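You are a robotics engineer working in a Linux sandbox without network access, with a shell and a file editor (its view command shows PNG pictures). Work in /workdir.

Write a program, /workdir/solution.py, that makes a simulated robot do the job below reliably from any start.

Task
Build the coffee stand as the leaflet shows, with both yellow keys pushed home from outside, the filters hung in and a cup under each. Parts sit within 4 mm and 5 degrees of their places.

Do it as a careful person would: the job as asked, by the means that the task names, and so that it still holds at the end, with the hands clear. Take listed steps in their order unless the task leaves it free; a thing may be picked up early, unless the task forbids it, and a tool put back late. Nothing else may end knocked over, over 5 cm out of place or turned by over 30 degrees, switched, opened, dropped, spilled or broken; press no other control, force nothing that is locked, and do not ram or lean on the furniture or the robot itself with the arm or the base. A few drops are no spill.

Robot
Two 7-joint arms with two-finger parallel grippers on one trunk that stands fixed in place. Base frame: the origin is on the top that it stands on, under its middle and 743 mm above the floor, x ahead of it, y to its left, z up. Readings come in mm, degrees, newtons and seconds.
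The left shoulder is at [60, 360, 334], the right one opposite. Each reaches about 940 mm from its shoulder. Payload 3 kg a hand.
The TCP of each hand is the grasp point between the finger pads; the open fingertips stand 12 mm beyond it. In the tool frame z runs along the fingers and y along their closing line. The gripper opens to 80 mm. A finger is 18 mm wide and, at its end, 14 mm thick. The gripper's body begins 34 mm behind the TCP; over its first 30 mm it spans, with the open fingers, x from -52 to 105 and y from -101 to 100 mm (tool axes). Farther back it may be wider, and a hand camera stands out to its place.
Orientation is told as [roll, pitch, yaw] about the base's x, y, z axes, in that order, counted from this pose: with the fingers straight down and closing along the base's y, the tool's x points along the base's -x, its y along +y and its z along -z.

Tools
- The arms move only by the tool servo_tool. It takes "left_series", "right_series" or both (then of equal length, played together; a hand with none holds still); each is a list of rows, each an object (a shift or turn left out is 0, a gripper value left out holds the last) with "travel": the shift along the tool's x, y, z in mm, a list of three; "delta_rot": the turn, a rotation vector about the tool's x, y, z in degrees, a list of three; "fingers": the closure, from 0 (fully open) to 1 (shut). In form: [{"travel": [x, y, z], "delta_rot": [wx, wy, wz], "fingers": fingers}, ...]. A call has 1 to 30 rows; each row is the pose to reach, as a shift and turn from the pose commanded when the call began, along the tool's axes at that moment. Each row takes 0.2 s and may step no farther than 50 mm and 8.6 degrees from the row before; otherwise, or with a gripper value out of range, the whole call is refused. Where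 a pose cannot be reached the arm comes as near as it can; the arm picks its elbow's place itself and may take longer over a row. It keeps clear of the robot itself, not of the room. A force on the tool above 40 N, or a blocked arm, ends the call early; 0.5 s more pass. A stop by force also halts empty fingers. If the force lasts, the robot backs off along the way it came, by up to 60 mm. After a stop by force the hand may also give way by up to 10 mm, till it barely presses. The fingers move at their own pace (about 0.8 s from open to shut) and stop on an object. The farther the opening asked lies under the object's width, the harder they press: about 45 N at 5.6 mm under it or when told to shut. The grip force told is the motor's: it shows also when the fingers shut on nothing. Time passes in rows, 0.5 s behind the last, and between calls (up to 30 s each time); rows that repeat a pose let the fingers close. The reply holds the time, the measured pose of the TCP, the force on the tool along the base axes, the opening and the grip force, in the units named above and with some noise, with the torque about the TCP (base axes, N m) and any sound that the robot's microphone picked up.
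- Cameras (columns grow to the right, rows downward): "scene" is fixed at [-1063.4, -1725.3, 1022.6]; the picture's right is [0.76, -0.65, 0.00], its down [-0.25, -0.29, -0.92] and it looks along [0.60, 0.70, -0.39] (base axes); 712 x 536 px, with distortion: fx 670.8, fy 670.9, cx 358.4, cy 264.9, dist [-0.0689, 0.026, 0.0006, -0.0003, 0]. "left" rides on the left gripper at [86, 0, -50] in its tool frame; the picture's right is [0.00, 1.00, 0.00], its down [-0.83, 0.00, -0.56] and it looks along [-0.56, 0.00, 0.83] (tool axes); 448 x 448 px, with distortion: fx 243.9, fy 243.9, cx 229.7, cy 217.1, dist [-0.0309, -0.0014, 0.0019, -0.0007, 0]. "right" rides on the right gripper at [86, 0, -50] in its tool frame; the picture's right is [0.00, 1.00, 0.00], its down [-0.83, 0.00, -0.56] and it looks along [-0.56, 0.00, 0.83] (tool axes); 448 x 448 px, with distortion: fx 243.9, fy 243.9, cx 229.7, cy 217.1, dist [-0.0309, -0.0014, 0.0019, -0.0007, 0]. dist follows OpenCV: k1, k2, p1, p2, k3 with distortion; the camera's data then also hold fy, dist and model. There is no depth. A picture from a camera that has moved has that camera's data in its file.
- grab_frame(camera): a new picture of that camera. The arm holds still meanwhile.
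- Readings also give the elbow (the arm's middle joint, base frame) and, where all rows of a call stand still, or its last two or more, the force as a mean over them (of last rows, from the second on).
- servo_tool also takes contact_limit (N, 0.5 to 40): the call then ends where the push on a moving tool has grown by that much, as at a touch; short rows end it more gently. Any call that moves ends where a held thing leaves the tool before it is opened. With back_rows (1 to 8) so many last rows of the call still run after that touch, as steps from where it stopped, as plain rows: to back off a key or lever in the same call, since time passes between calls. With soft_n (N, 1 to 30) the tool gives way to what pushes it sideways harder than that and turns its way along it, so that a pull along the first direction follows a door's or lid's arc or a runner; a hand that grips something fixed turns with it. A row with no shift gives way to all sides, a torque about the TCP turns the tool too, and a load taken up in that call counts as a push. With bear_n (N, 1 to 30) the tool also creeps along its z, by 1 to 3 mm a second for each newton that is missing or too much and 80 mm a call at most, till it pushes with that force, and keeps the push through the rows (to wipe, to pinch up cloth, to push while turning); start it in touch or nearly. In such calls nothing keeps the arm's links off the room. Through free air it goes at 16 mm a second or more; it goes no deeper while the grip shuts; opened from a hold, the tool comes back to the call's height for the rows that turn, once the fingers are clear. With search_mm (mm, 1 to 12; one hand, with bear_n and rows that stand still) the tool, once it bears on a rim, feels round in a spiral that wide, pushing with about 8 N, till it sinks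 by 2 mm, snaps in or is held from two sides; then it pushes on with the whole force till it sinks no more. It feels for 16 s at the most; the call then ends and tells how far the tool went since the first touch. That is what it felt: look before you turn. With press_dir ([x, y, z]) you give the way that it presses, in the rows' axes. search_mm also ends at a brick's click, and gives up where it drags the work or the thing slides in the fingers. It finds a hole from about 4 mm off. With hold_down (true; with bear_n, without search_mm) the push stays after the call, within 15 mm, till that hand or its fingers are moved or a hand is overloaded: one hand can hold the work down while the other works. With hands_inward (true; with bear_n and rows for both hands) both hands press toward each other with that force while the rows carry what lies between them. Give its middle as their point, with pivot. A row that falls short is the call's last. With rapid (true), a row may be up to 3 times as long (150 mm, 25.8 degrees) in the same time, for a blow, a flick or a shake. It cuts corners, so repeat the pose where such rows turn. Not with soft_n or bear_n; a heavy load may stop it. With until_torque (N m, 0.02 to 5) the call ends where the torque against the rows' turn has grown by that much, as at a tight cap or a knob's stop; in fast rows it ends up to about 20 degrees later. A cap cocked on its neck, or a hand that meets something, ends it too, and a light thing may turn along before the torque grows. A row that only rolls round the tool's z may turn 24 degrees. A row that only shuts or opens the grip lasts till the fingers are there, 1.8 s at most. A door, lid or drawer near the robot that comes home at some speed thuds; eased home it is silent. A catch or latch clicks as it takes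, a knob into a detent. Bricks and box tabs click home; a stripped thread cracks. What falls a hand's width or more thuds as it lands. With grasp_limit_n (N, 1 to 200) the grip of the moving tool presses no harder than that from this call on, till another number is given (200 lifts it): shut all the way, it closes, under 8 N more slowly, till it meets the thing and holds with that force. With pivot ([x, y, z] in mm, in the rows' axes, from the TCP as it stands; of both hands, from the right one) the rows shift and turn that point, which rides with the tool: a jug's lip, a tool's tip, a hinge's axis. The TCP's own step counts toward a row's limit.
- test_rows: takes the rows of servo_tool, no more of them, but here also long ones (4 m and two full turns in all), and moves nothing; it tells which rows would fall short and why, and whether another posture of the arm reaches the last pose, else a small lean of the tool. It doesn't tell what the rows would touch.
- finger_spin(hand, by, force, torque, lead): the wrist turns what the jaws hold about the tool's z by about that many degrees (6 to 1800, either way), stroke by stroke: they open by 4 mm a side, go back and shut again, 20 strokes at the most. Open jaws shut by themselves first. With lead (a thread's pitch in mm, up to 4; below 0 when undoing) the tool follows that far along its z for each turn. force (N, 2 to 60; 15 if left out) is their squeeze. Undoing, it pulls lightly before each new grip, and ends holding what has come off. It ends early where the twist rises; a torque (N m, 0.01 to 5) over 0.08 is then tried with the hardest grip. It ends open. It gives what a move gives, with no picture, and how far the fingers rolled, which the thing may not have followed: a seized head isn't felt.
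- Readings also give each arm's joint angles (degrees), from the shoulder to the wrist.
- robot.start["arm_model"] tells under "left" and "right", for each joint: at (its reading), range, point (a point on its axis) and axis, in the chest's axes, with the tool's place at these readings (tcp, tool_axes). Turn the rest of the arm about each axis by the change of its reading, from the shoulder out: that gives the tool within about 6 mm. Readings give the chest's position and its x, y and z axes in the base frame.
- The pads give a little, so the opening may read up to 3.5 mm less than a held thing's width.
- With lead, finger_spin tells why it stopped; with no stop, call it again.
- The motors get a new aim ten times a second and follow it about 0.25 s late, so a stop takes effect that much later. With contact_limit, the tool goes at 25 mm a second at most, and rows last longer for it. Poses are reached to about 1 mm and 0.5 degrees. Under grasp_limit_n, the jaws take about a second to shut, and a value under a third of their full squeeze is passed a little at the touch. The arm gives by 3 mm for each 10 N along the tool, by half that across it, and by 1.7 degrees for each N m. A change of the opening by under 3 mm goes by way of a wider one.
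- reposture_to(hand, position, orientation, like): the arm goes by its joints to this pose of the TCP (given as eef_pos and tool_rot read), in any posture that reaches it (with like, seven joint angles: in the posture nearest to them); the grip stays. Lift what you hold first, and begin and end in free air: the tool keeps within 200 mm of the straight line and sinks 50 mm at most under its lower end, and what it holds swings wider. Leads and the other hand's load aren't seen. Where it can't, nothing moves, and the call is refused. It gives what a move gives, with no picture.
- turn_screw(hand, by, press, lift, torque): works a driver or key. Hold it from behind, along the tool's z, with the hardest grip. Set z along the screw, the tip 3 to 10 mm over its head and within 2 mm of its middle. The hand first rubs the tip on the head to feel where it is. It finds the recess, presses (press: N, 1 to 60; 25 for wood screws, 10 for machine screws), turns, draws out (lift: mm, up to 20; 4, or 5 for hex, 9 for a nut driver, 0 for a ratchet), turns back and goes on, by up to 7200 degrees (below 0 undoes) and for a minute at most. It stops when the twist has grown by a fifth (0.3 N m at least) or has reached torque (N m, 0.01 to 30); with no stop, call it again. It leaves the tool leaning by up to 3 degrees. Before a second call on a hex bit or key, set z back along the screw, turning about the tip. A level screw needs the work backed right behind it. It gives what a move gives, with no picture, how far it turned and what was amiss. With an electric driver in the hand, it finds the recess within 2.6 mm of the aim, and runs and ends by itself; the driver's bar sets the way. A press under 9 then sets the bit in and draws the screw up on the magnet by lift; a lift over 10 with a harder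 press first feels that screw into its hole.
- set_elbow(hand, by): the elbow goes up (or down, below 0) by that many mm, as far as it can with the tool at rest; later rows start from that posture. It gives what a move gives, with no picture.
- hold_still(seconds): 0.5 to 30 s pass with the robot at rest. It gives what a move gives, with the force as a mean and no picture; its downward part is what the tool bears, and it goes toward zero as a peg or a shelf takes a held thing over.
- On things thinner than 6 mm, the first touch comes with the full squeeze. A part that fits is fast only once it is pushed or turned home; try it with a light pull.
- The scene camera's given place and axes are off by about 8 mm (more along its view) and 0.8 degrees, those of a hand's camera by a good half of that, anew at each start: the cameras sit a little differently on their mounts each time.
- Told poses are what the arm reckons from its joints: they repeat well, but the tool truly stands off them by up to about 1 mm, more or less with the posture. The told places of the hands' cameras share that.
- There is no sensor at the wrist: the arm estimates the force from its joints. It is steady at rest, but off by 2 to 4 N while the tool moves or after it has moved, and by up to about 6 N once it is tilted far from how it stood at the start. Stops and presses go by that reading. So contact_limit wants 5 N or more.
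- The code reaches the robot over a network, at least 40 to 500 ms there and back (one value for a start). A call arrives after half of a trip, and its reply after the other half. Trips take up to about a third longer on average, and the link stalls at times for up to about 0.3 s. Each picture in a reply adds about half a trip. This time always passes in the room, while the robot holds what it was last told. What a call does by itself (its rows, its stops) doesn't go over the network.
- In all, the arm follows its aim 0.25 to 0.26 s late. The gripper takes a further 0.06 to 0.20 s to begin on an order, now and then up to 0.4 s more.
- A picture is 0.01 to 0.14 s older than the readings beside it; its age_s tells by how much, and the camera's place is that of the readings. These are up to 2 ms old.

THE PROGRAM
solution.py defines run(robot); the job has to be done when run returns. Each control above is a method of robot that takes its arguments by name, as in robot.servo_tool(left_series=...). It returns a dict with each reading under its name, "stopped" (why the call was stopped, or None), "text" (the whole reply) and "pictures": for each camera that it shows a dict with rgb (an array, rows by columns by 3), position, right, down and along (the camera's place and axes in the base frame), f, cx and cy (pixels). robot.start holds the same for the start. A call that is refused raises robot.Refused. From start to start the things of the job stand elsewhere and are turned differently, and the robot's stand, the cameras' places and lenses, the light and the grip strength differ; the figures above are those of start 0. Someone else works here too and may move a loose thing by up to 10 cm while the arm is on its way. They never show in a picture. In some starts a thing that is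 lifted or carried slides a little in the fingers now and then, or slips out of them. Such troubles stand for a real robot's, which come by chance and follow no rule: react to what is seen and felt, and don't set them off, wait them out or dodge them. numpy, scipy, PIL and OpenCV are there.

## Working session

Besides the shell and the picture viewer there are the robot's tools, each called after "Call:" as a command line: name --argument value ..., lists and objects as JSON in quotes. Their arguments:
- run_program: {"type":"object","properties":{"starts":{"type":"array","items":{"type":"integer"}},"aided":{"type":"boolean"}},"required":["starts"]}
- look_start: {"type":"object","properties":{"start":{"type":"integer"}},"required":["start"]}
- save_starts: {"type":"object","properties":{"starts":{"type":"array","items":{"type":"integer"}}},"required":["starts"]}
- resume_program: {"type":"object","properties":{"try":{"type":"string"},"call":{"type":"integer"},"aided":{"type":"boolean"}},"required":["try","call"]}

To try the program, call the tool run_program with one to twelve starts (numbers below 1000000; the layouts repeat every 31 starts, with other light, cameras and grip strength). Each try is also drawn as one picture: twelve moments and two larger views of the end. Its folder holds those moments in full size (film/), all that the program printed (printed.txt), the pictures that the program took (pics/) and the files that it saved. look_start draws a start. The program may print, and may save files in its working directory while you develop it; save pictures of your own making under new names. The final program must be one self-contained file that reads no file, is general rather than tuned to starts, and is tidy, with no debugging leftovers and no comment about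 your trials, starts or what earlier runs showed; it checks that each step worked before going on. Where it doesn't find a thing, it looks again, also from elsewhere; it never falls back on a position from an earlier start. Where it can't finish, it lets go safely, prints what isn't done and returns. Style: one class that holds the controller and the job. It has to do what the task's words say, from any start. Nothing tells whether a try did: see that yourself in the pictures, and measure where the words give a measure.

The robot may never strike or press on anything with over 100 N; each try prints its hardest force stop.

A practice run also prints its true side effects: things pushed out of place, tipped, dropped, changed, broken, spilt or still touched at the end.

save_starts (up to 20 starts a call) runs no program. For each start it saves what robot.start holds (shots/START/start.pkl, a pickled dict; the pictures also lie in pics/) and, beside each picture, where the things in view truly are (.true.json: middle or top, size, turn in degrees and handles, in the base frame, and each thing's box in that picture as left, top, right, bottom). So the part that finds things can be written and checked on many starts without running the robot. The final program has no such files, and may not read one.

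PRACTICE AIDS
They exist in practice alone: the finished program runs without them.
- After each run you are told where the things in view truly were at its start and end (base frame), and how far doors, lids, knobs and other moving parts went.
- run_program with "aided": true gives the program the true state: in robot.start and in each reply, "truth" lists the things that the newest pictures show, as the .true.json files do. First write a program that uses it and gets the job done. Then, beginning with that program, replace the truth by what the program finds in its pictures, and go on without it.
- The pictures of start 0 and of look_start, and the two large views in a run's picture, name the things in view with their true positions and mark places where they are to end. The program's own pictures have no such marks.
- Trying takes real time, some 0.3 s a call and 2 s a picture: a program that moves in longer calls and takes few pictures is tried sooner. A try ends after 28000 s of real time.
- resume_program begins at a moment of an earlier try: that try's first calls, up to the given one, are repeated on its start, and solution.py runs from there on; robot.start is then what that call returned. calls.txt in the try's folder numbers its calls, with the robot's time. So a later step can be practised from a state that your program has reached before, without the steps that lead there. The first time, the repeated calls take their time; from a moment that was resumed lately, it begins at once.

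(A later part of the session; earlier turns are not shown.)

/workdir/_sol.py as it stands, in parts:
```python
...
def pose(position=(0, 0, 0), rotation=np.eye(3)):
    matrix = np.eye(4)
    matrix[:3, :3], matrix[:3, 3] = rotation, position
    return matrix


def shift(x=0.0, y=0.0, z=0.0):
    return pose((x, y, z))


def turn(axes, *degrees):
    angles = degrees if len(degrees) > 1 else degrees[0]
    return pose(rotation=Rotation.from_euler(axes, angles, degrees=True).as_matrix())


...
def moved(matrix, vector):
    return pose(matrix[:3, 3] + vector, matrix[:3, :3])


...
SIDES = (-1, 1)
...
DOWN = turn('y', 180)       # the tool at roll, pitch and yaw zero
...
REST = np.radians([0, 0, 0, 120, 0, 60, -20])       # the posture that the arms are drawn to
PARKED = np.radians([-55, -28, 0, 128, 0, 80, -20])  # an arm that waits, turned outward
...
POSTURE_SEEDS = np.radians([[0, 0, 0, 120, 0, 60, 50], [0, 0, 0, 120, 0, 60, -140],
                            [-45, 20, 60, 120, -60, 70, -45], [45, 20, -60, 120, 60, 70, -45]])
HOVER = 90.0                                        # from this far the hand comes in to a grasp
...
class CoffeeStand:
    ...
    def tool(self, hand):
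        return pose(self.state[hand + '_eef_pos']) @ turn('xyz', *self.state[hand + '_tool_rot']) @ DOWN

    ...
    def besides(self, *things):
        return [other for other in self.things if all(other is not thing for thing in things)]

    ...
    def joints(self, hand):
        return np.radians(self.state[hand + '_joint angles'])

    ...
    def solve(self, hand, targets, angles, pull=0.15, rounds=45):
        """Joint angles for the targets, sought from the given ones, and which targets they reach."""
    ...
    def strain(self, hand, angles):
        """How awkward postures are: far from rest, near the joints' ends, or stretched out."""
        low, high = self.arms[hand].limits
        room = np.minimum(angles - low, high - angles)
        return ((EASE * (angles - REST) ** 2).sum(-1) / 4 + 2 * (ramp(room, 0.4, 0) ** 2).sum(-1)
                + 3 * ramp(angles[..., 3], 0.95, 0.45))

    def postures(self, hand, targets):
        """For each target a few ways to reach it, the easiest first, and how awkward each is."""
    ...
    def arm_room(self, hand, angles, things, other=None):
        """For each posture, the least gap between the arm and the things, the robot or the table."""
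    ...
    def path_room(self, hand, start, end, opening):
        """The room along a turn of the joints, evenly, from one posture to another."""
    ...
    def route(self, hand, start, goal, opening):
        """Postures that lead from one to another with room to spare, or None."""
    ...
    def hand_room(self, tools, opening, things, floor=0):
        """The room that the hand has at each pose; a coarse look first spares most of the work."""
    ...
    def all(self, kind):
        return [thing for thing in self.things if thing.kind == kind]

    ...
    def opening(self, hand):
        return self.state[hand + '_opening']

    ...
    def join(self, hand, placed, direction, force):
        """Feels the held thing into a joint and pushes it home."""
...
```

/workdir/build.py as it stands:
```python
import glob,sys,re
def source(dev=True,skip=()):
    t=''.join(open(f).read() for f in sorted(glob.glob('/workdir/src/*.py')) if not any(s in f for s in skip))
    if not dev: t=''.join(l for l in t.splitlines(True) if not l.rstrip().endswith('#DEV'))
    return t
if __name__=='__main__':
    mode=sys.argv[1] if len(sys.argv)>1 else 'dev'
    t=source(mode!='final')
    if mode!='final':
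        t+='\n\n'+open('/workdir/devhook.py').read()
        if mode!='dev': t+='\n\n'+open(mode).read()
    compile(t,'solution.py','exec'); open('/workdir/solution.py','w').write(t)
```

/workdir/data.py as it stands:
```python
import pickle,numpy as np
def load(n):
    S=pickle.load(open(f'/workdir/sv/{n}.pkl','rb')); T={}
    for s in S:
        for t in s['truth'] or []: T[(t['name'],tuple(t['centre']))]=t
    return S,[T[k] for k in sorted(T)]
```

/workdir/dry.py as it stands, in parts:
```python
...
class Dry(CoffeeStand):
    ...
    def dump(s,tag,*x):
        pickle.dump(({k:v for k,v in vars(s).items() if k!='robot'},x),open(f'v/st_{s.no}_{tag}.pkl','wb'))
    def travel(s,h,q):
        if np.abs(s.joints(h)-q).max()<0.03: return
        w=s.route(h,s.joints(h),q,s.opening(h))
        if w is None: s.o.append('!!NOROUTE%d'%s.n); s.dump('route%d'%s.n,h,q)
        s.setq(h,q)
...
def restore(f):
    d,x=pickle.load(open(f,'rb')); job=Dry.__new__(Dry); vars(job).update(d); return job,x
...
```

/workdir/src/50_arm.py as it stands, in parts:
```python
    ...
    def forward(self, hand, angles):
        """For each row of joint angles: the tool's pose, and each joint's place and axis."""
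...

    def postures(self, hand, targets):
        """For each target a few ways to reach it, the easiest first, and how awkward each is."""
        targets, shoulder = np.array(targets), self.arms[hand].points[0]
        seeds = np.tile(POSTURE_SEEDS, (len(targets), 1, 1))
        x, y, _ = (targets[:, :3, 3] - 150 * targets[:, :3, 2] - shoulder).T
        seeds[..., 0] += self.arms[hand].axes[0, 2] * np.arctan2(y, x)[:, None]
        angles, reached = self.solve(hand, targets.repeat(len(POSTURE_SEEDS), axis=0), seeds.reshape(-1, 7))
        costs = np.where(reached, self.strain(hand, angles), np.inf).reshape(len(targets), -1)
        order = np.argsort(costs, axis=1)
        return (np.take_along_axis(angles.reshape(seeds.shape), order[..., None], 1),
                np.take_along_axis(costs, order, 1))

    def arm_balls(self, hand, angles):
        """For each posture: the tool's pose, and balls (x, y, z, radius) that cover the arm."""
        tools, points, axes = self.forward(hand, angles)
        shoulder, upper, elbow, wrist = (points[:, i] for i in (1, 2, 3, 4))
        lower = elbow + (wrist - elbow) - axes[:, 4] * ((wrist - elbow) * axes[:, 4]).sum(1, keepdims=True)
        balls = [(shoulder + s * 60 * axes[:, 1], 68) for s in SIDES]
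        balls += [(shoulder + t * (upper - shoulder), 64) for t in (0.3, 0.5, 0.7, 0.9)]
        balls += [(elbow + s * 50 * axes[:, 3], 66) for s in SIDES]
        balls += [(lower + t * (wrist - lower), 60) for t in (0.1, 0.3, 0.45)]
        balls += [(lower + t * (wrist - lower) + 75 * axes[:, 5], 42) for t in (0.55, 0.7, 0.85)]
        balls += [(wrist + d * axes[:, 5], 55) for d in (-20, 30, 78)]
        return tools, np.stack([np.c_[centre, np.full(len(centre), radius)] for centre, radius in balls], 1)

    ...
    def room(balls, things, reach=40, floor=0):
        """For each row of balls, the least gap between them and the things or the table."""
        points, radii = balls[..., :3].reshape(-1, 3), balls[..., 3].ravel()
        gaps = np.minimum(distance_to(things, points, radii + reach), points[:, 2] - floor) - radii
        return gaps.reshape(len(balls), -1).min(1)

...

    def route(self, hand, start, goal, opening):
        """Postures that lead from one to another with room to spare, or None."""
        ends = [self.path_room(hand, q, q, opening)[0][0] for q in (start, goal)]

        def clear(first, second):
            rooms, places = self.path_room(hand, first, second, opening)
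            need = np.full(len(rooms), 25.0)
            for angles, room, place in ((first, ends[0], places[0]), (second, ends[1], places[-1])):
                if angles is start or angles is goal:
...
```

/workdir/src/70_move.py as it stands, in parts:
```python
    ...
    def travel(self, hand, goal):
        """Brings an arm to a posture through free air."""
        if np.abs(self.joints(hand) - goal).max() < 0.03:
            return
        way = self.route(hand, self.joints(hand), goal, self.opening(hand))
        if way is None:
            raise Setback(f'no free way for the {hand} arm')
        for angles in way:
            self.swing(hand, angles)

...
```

View /workdir/v/m.png

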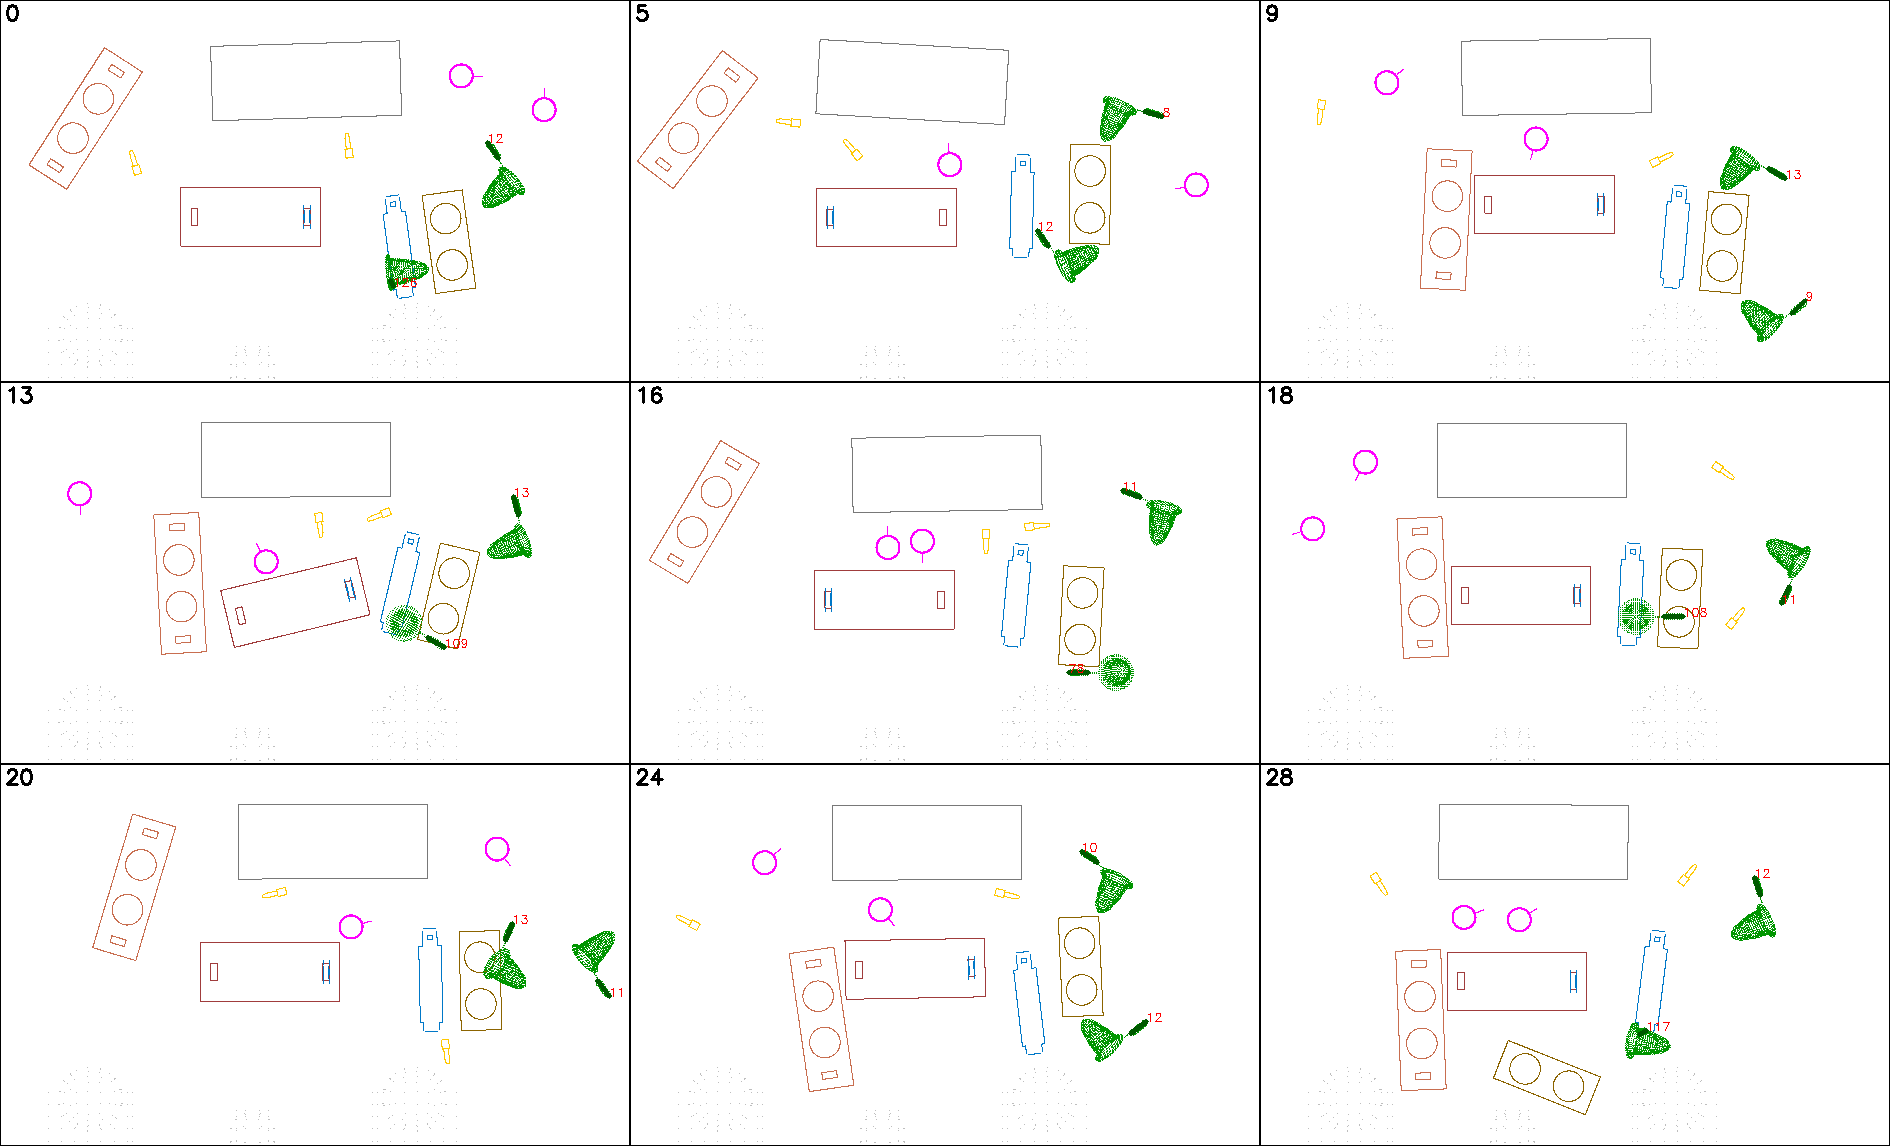

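```bash
cd /workdir; cat > t18.py <<'E'
from dry import *
job,_=restore('v/st_0_stuck.pkl')
print(np.degrees(job.arms['right'].limits))
rng=np.random.default_rng(0); h='right'; low,high=job.arms[h].limits
job.things=[t for t in job.things if t.kind=='trunk']
for z in (15,100):
  for tilt in (0,20,40):
    out=[]
    for x in range(160,400,20):
        res=[]
        for yaw in (0,90,180,270):
            T=shift(x,-360,z)@turn('y',tilt)@turn('z',yaw)@DOWN
            S=rng.uniform(low,high,(150,7)); S[:,0]*=.4; S[:,2]*=.5
            q,r=job.solve(h,np.tile(T,(150,1,1)),S,pull=0,rounds=60)
            q=q[r]; 
            if len(q):
                rm=job.arm_room(h,q,[],PARKED); lim=np.minimum(q-low,high-q).min(1); ok=(rm>4)&(lim>.1)
            P,C=job.postures(h,[T])
            res.append('#' if C[0,0]<np.inf else 'o' if len(q) and ok.any() else 's' if len(q) else '.')
            if x==260 and len(q) and ok.any() and yaw==0: ex=np.degrees(q[ok][np.argmin(job.strain(h,q[ok]))]).round()
        out.append('%d%s'%(x,''.join(res)))
    print(z,tilt,*out,globals().get('ex')); ex=None
E
python3 t18.py
```

```text
[[-164.  -99. -164.    6. -164.  -33. -209.]
 [ 164.   99.  164.  169.  164.  179.  119.]]
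15 0 160.... 180.... 200.... 220ssss 240ssos 260sooo 280#### 300#### 320#### 340#### 360o### 380#### None
15 20 160ssss 180ssss 200ssos 220ssos 240osos 260ssss 280ssss 300oooo 320#### 340#### 360#### 380#### None
15 40 160.... 180.... 200osos 220oooo 240#### 260#### 280#### 300#### 320#### 340#### 360#### 380#### [  2.  17.  -2. 161.   1.  42.  -1.]
100 0 160.... 180.... 200.... 220.... 240.... 260.sso 280oooo 300oooo 320sooo 340oooo 360osoo 380oooo None
100 20 160.... 180.... 200.... 220.... 240.... 260.... 280.... 300ssss 320oooo 340#### 360#### 380#### None
100 40 160.... 180.... 200.... 220ssss 240oooo 260#### 280#### 300#### 320#### 340#### 360#### 380#### [103.  72. -83. 158.  58.  96. -51.]
```

```bash
cd /workdir; cat > t18.py <<'E'
from dry import *
job,_=restore('v/st_0_stuck.pkl')
rng=np.random.default_rng(0); h='right'; low,high=job.arms[h].limits
job.things=[t for t in job.things if t.kind=='trunk']
# targets near the own shoulder that random seeds reach and the present seeds don't
Ts=[];Qs=[]
for i in range(500):
    r=rng.uniform(130,380); a=np.radians(rng.uniform(-60,70)); 
    T=shift(60+r*np.cos(a),-360+r*np.sin(a),rng.choice([15,60,100,130,235]))@turn('z',rng.uniform(0,360))@turn('y',rng.uniform(0,70))@turn('z',rng.uniform(0,360))@DOWN
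    if job.hand_room([T],40,job.things)[0]<2: continue
    S=rng.uniform(low,high,(40,7)); S[:,0]*=.7; S[:,2]*=.7
    q,ok=job.solve(h,np.tile(T,(40,1,1)),S,rounds=45); q=q[ok]
    if not len(q): continue
    good=(job.arm_room(h,q,[],PARKED)>4)&(np.minimum(q-low,high-q).min(1)>.1)
    if good.any(): Ts.append(T); q=q[good]; Qs.append(q[np.argmin(job.strain(h,q))])
Ts=np.array(Ts);Qs=np.array(Qs); pickle.dump((Ts,Qs),open('v/near.pkl','wb'))
def cover(seed):
    x,y,_=(Ts[:,:3,3]-150*Ts[:,:3,2]-job.arms[h].points[0]).T
    S=np.tile(seed,(len(Ts),1)); S[:,0]+=job.arms[h].axes[0,2]*np.arctan2(y,x)
    q,ok=job.solve(h,Ts,S); return ok&(job.arm_room(h,q,[],PARKED)>4)&(np.minimum(q-low,high-q).min(1)>.1)
have=np.any([cover(s) for s in POSTURE_SEEDS],0); print(len(Ts),have.sum())
C=[np.radians([s*a,b,-s*c,150,s*d,e,f]) for s in SIDES for a,b,c,d,e in ((90,65,85,58,90),(70,45,80,90,60),(0,0,0,100,20),(0,0,0,145,10),(45,20,60,120,40),(45,30,60,-90,30)) for f in (-140,-45,50)]
M=[cover(c) for c in C]
for k in range(6):
    i=np.argmax([(m&~have).sum() for m in M]); have=have|M[i]; print(np.degrees(C[i]),have.sum())
print(np.degrees(Qs[~have][:12]).round())
E
python3 t18.py; python3 - <<'E'
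from dev import *
print([(n,t['tilt']) for n in range(31) for t in load(n)[1] if 'key' in t['name'] and abs(t.get('tilt') or 0)>2])
E
ls runs/012_start1 | head -30; ls v/*route*
```

```text
183 120
[ 70.  45. -80. 150.  90.  60. -45.] 139
[ -90.   65.   85.  150.  -58.   90. -140.] 149
[   0.    0.    0.  150. -145.   10.   50.] 156
[   0.    0.    0.  150.  145.   10. -140.] 160
[   0.    0.    0.  150. -145.   10.  -45.] 162
[ -45.   20.   60.  150. -120.   40. -140.] 164
[[ 145.  -59. -109.  155.  -61.   97. -191.]
 [ -84.   47.   74.  142.  -32.   69. -183.]
 [  21.   19.  -65.  162.   49.   24.   97.]
 [ 116.  -15. -114.  163. -125.  -18.   71.]
 [  86.  -30. -103.  161.  -78.   54.    7.]
 [  88.   48.  -79.  162. -114.  -17.  -60.]
 [ 108.   44.  -90.  161. -157.  -12. -203.]
 [ -50.  -22.   94.  162.   37.   88.  -14.]
 [ -83.  -54.  108.  139.   22.   88.   87.]
 [  79.  -48.  -93.  162.  -77.   49. -125.]
 [  92.  -44. -106.  161.  -71.   41. -132.]
 [ -97.   51.  115.  155.  152.  -25.  113.]]
[]
calls.txt
ck0.pkl
ck113.pkl
ck138.pkl
ck169.pkl
ck195.pkl
ck21.pkl
ck223.pkl
ck234.pkl
ck41.pkl
ck55.pkl
ck82.pkl
film
film.png
log.txt
pics
printed.txt
shot005.pkl
shot015.pkl
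shot021.pkl
shot027.pkl
shot035.pkl
shot041.pkl
shot045.pkl
shot055.pkl
shot059.pkl
shot071.pkl
shot073.pkl
shot082.pkl
shot091.pkl
v/st_11_route10.pkl
v/st_14_route7.pkl
v/st_15_route4.pkl
v/st_15_route7.pkl
v/st_19_route9.pkl
v/st_23_route8.pkl
v/st_25_route2.pkl
v/st_25_route5.pkl
v/st_25_route6.pkl
v/st_2_route6.pkl
v/st_6_route10.pkl
v/st_7_route12.pkl
```

```bash
cd /workdir; cat > t19.py <<'E'
from dry import *
import glob
for f in sorted(glob.glob('v/st_*route*.pkl')):
    job,(h,q)=restore(f); s=job.joints(h); o=job.opening(h)
    t0=time.time(); r=job.route(h,s,q,o)
    print(f,h,job.held[h] and job.held[h].kind,np.degrees(s).round(),np.degrees(q).round(),[job.path_room(h,a,a,o)[0][0].round() for a in (s,q)],r and len(r),round(time.time()-t0,1))
E
python3 t19.py
```

```text
v/st_11_route10.pkl right cup [-31.  26.  17. 122.  51.  10.  99.] [ 33.  -6.  11. 160. -61.  32. -51.] [np.float64(35.0), np.float64(9.0)] 3 0.3
v/st_14_route7.pkl left cup [ 41.  32.   9. 104.  -7.  44. -68.] [  54.   33.   13.  103.  -10.   46. -140.] [np.float64(38.0), np.float64(11.0)] 2 0.2
v/st_15_route4.pkl right rack [-49. -17. -17. 160.   9.  76.  15.] [-58.  21.  -9. 112.  18.  87.  15.] [np.float64(-0.0), np.float64(38.0)] None 0.2
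v/st_15_route7.pkl left cup [57. 53.  4. 66. -4. 61. 43.] [ 61.  13.  -2. 133.   1.  33.  98.] [np.float64(38.0), np.float64(2.0)] 2 0.2
v/st_19_route9.pkl left cup [ 33.  22.  11. 121.  -7.  37. -85.] [  42.   19.   17.  126.   -9.   36. -165.] [np.float64(36.0), np.float64(11.0)] 3 0.2
v/st_23_route8.pkl left board [ -16.   13.   17.  155. -120.  -23. -149.] [ 37.  -4.  11. 126.  20.  74.  42.] [np.float64(11.0), np.float64(38.0)] None 0.2
v/st_25_route2.pkl left upright [ 91.  34. -15. 109. -20.  35.  93.] [  -3.   22.    5.  123.   -5.   55. -183.] [np.float64(16.0), np.float64(38.0)] None 0.4
v/st_25_route5.pkl right cup [ 58.  14. -14. 137. -25.  26.  88.] [ 53.   5.   2. 154.   9.   7. -13.] [np.float64(29.0), np.float64(21.0)] 2 0.2
v/st_25_route6.pkl left board [ -13.   14.   16.  154. -120.  -23. -148.] [ 37.  -1.  12. 123.  19.  75.  41.] [np.float64(15.0), np.float64(38.0)] None 0.2
v/st_2_route6.pkl right cup [ -19.   -1.   22.  156.    1.   25. -141.] [  38.    9.   20.  141.   -6.   31. -157.] [np.float64(38.0), np.float64(2.0)] 2 0.2
v/st_6_route10.pkl right board [ 59.  27.   9. 116. -12.  49. -15.] [ 33. -17.   9. 141.  11.  66.  36.] [np.float64(24.0), np.float64(38.0)] 2 0.2
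v/st_7_route12.pkl right filter [ 73.  29.   2. 113. -37.  32. -72.] [  55.    3.   14.  118.  -22.  120. -110.] [np.float64(26.0), np.float64(38.0)] None 0.2
```

```bash
cd /workdir; python3 - <<'E'
import re
def sub(f,a,b,new):
    t=open(f).read(); i=t.index(a); j=t.index(b,i+1) if b else len(t); open(f,'w').write(t[:i]+new+t[j:])
def rep(f,a,b):
    t=open(f).read(); assert t.count(a)==1,(f,a,t.count(a)); open(f,'w').write(t.replace(a,b))
open('ed.py','w').write('''def sub(f,a,b,new):
    f='/workdir/src/'+f; t=open(f).read(); i=t.index(a); j=t.index(b,i+1) if b else len(t); open(f,'w').write(t[:i]+new+t[j:])
def rep(f,a,b):
    f='/workdir/src/'+f; t=open(f).read(); assert t.count(a)==1,(f,a,t.count(a)); open(f,'w').write(t.replace(a,b))
''')
from ed import *
sub('50_arm.py','    def route(',None,'''    def route(self, hand, start, goal, opening, margin):
        """Postures that lead from one to another with a margin of room, or None."""
        ends = [self.path_room(hand, q, q, opening) for q in (start, goal)]
        low, high = self.arms[hand].limits + [[0.12], [-0.12]]

        def clear(first, second):
            rooms, places = self.path_room(hand, first, second, opening)
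            needs = [room[0] - 2 + 0.12 * np.linalg.norm(places - place[0], axis=1) for room, place in ends]
            return (rooms >= np.minimum(np.min(needs, axis=0), margin)).all() and places[:, 2].max() < 750

        def sprout(angles, attempt):
            if attempt < 8 or self.chance.random() < 0.4:
                offset = (0, 0, (70, 140, 220, 320)[attempt // 2]) if attempt < 8 else self.chance.normal((0, 0, 90), 80)
                target = moved(self.forward(hand, angles)[0][0], offset)
                return self.solve(hand, target[None], angles[None], pull=0.05, rounds=12)[0][0]
            aloft = start + self.chance.random(7) * (goal - start) + self.chance.normal(0, 0.35, 7)
            aloft[[1, 3]] = self.chance.normal((-0.2, 1.7), 0.3)
            return angles + self.chance.uniform(0.2, 1) * (aloft - angles)

        def shortened(way):
            farthest = next(i for i in range(len(way) - 1, 0, -1) if i == 1 or clear(way[0], way[i]))
            return [way[farthest]] + (shortened(way[farthest:]) if farthest < len(way) - 1 else [])

        if clear(start, goal):
            return [goal]
        trees = ([[start]], [[goal]])
        for attempt in range(300):
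            growing, facing = trees[attempt % 2], trees[1 - attempt % 2]
            branch = growing[0 if attempt < 8 else self.chance.integers(len(growing))]
            tip = np.clip(sprout(branch[-1], attempt), low, high)
            if clear(branch[-1], tip):
                growing.append(branch + [tip])
                for other in sorted(facing, key=lambda way: np.linalg.norm((way[-1] - tip)[:6]))[:3]:
                    if clear(tip, other[-1]):
                        return shortened((growing[-1] + other[::-1])[::1 if attempt % 2 == 0 else -1])
        return None
''')
sub('50_arm.py','    def postures(','    def arm_balls(','''    def postures(self, hand, targets):
        """For each target a few ways to reach it, the easiest first, and how awkward each is."""
        targets, shoulder = np.array(targets), self.arms[hand].points[0]
        angles = np.tile(POSTURE_SEEDS, (len(targets), 1, 1))
        x, y, _ = (targets[:, :3, 3] - 150 * targets[:, :3, 2] - shoulder).T
        angles[..., 0] += self.arms[hand].axes[0, 2] * np.arctan2(y, x)[:, None]
        tried = np.hypot(x, y)[:, None] < np.where(POSTURE_SEEDS[:, 3] > REST[3], 340, 960)
        costs = np.full(tried.shape, np.inf)
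        if tried.any():
            angles[tried], reached = self.solve(hand, targets[tried.nonzero()[0]], angles[tried])
            costs[tried] = np.where(reached, self.strain(hand, angles[tried]), np.inf)
        order = np.argsort(costs, axis=1)
        return np.take_along_axis(angles, order[..., None], 1), np.take_along_axis(costs, order, 1)

''')
rep('15_grasps.py','''[45, 20, -60, 120, 60, 70, -45]])''','''[45, 20, -60, 120, 60, 70, -45],
                            [70, 45, -80, 150, 90, 60, -45], [-90, 65, 85, 150, -58, 90, -140],     # for places near by
                            [0, 0, 0, 150, -145, 10, 50], [0, 0, 0, 150, 145, 10, -140]])''')
rep('70_move.py','''        way = self.route(hand, self.joints(hand), goal, self.opening(hand))
''','''        way = next(filter(None, (self.route(hand, self.joints(hand), goal, self.opening(hand), margin)
                                 for margin in (25, 14, 7))), None)
''')
rep('70_move.py','< 0.03:','< (0.1 if goal is PARKED else 0.02):')
E
sed -i 's/r=job.route(h,s,q,o)/r=job.route(h,s,q,o,25)/' t19.py; sed -i 's/w=s.route(h,s.joints(h),q,s.opening(h))/w=s.route(h,s.joints(h),q,s.opening(h),25) or s.o.append("~") or s.route(h,s.joints(h),q,s.opening(h),10)/' dry.py; python3 t19.py | awk '{print $1,$3,$(NF-1),$NF}'
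```

```text
v/st_11_route10.pkl cup 3 0.6
v/st_14_route7.pkl cup 3 0.2
v/st_15_route4.pkl rack None 3.5
v/st_15_route7.pkl cup 2 0.2
v/st_19_route9.pkl cup 3 0.3
v/st_23_route8.pkl board 2 0.4
v/st_25_route2.pkl upright None 5.4
v/st_25_route5.pkl cup 2 0.2
v/st_25_route6.pkl board 2 0.3
v/st_2_route6.pkl cup 3 0.4
v/st_6_route10.pkl board 3 0.3
v/st_7_route12.pkl filter 3 0.8Traceback (most recent call last):
  File "<stdin>", line 64, in <module>
  File "/workdir/ed.py", line 4, in rep
    f='/workdir/src/'+f; t=open(f).read(); assert t.count(a)==1,(f,a,t.count(a)); open(f,'w').write(t.replace(a,b))
                                                  ^^^^^^^^^^^^^
AssertionError: ('/workdir/src/15_grasps.py', '[45, 20, -60, 120, 60, 70, -45]])', 0)
```

```bash
cd /workdir; grep -n "POSTURE_SEEDS =" src/*; python3 - <<'E'
from ed import *
rep('20_class.py','''[45, 20, -60, 120, 60, 70, -45]])''','''[45, 20, -60, 120, 60, 70, -45],
                            [70, 45, -80, 150, 90, 60, -45], [-90, 65, 85, 150, -58, 90, -140],     # for places near by
                            [0, 0, 0, 150, -145, 10, 50], [0, 0, 0, 150, 145, 10, -140]])''')
rep('70_move.py','''        way = self.route(hand, self.joints(hand), goal, self.opening(hand))
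''','''        way = next(filter(None, (self.route(hand, self.joints(hand), goal, self.opening(hand), margin)
                                 for margin in (25, 14, 7))), None)
''')
rep('70_move.py','< 0.03:','< (0.1 if goal is PARKED else 0.02):')
E
cat > t19.py <<'E'
from dry import *
for f in ('v/st_15_route4.pkl','v/st_25_route2.pkl'):
    job,(h,q)=restore(f); s=job.joints(h); o=job.opening(h)
    for m in (25,14,7):
        t0=time.time(); r=job.route(h,s,q,o,m); print(m,r and len(r),round(time.time()-t0,1))
    T=job.tool(h); print(T, job.held[h].pose[:3,3])
    for dz in (0,20,50,100):
        a=job.solve(h,moved(T,(0,0,dz))[None],s[None],pull=0,rounds=12)[0]
        print(dz,job.path_room(h,a[0],a[0],o)[0][0],job.arm_room(h,a,job.besides(job.held[h])),job.arm_room(h,a,[]))
E
python3 t19.py
```

```text
src/20_class.py:11:POSTURE_SEEDS = np.radians([[0, 0, 0, 120, 0, 60, 50], [0, 0, 0, 120, 0, 60, -140],
25 None 3.7
14 3 1.7
7 3 2.2
[[  -0.08    0.99   -0.07  188.73]
 [   0.74    0.11    0.67 -540.86]
 [   0.67   -0.     -0.74  186.74]
 [   0.      0.      0.      1.  ]] [ 188.73 -540.86    0.  ]
0 -0.46185512791585825 [38.] [38.]
20 -5.333263750703353 [38.] [38.]
50 24.663002360625534 [38.] [38.]
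100 38.0 [38.] [38.]
25 None 6.0
14 3 2.3
7 3 1.1
[[  -0.94    0.05    0.34  227.  ]
 [   0.04    1.     -0.02 -263.05]
 [  -0.34   -0.     -0.94  106.15]
 [   0.      0.      0.      1.  ]] [ 112.12 -257.72    7.  ]
0 16.254457360433975 [16.25] [16.25]
20 12.382764319940577 [12.38] [12.38]
50 10.981130793605985 [10.98] [10.98]
100 3.316269135835185 [3.32] [3.32]
```

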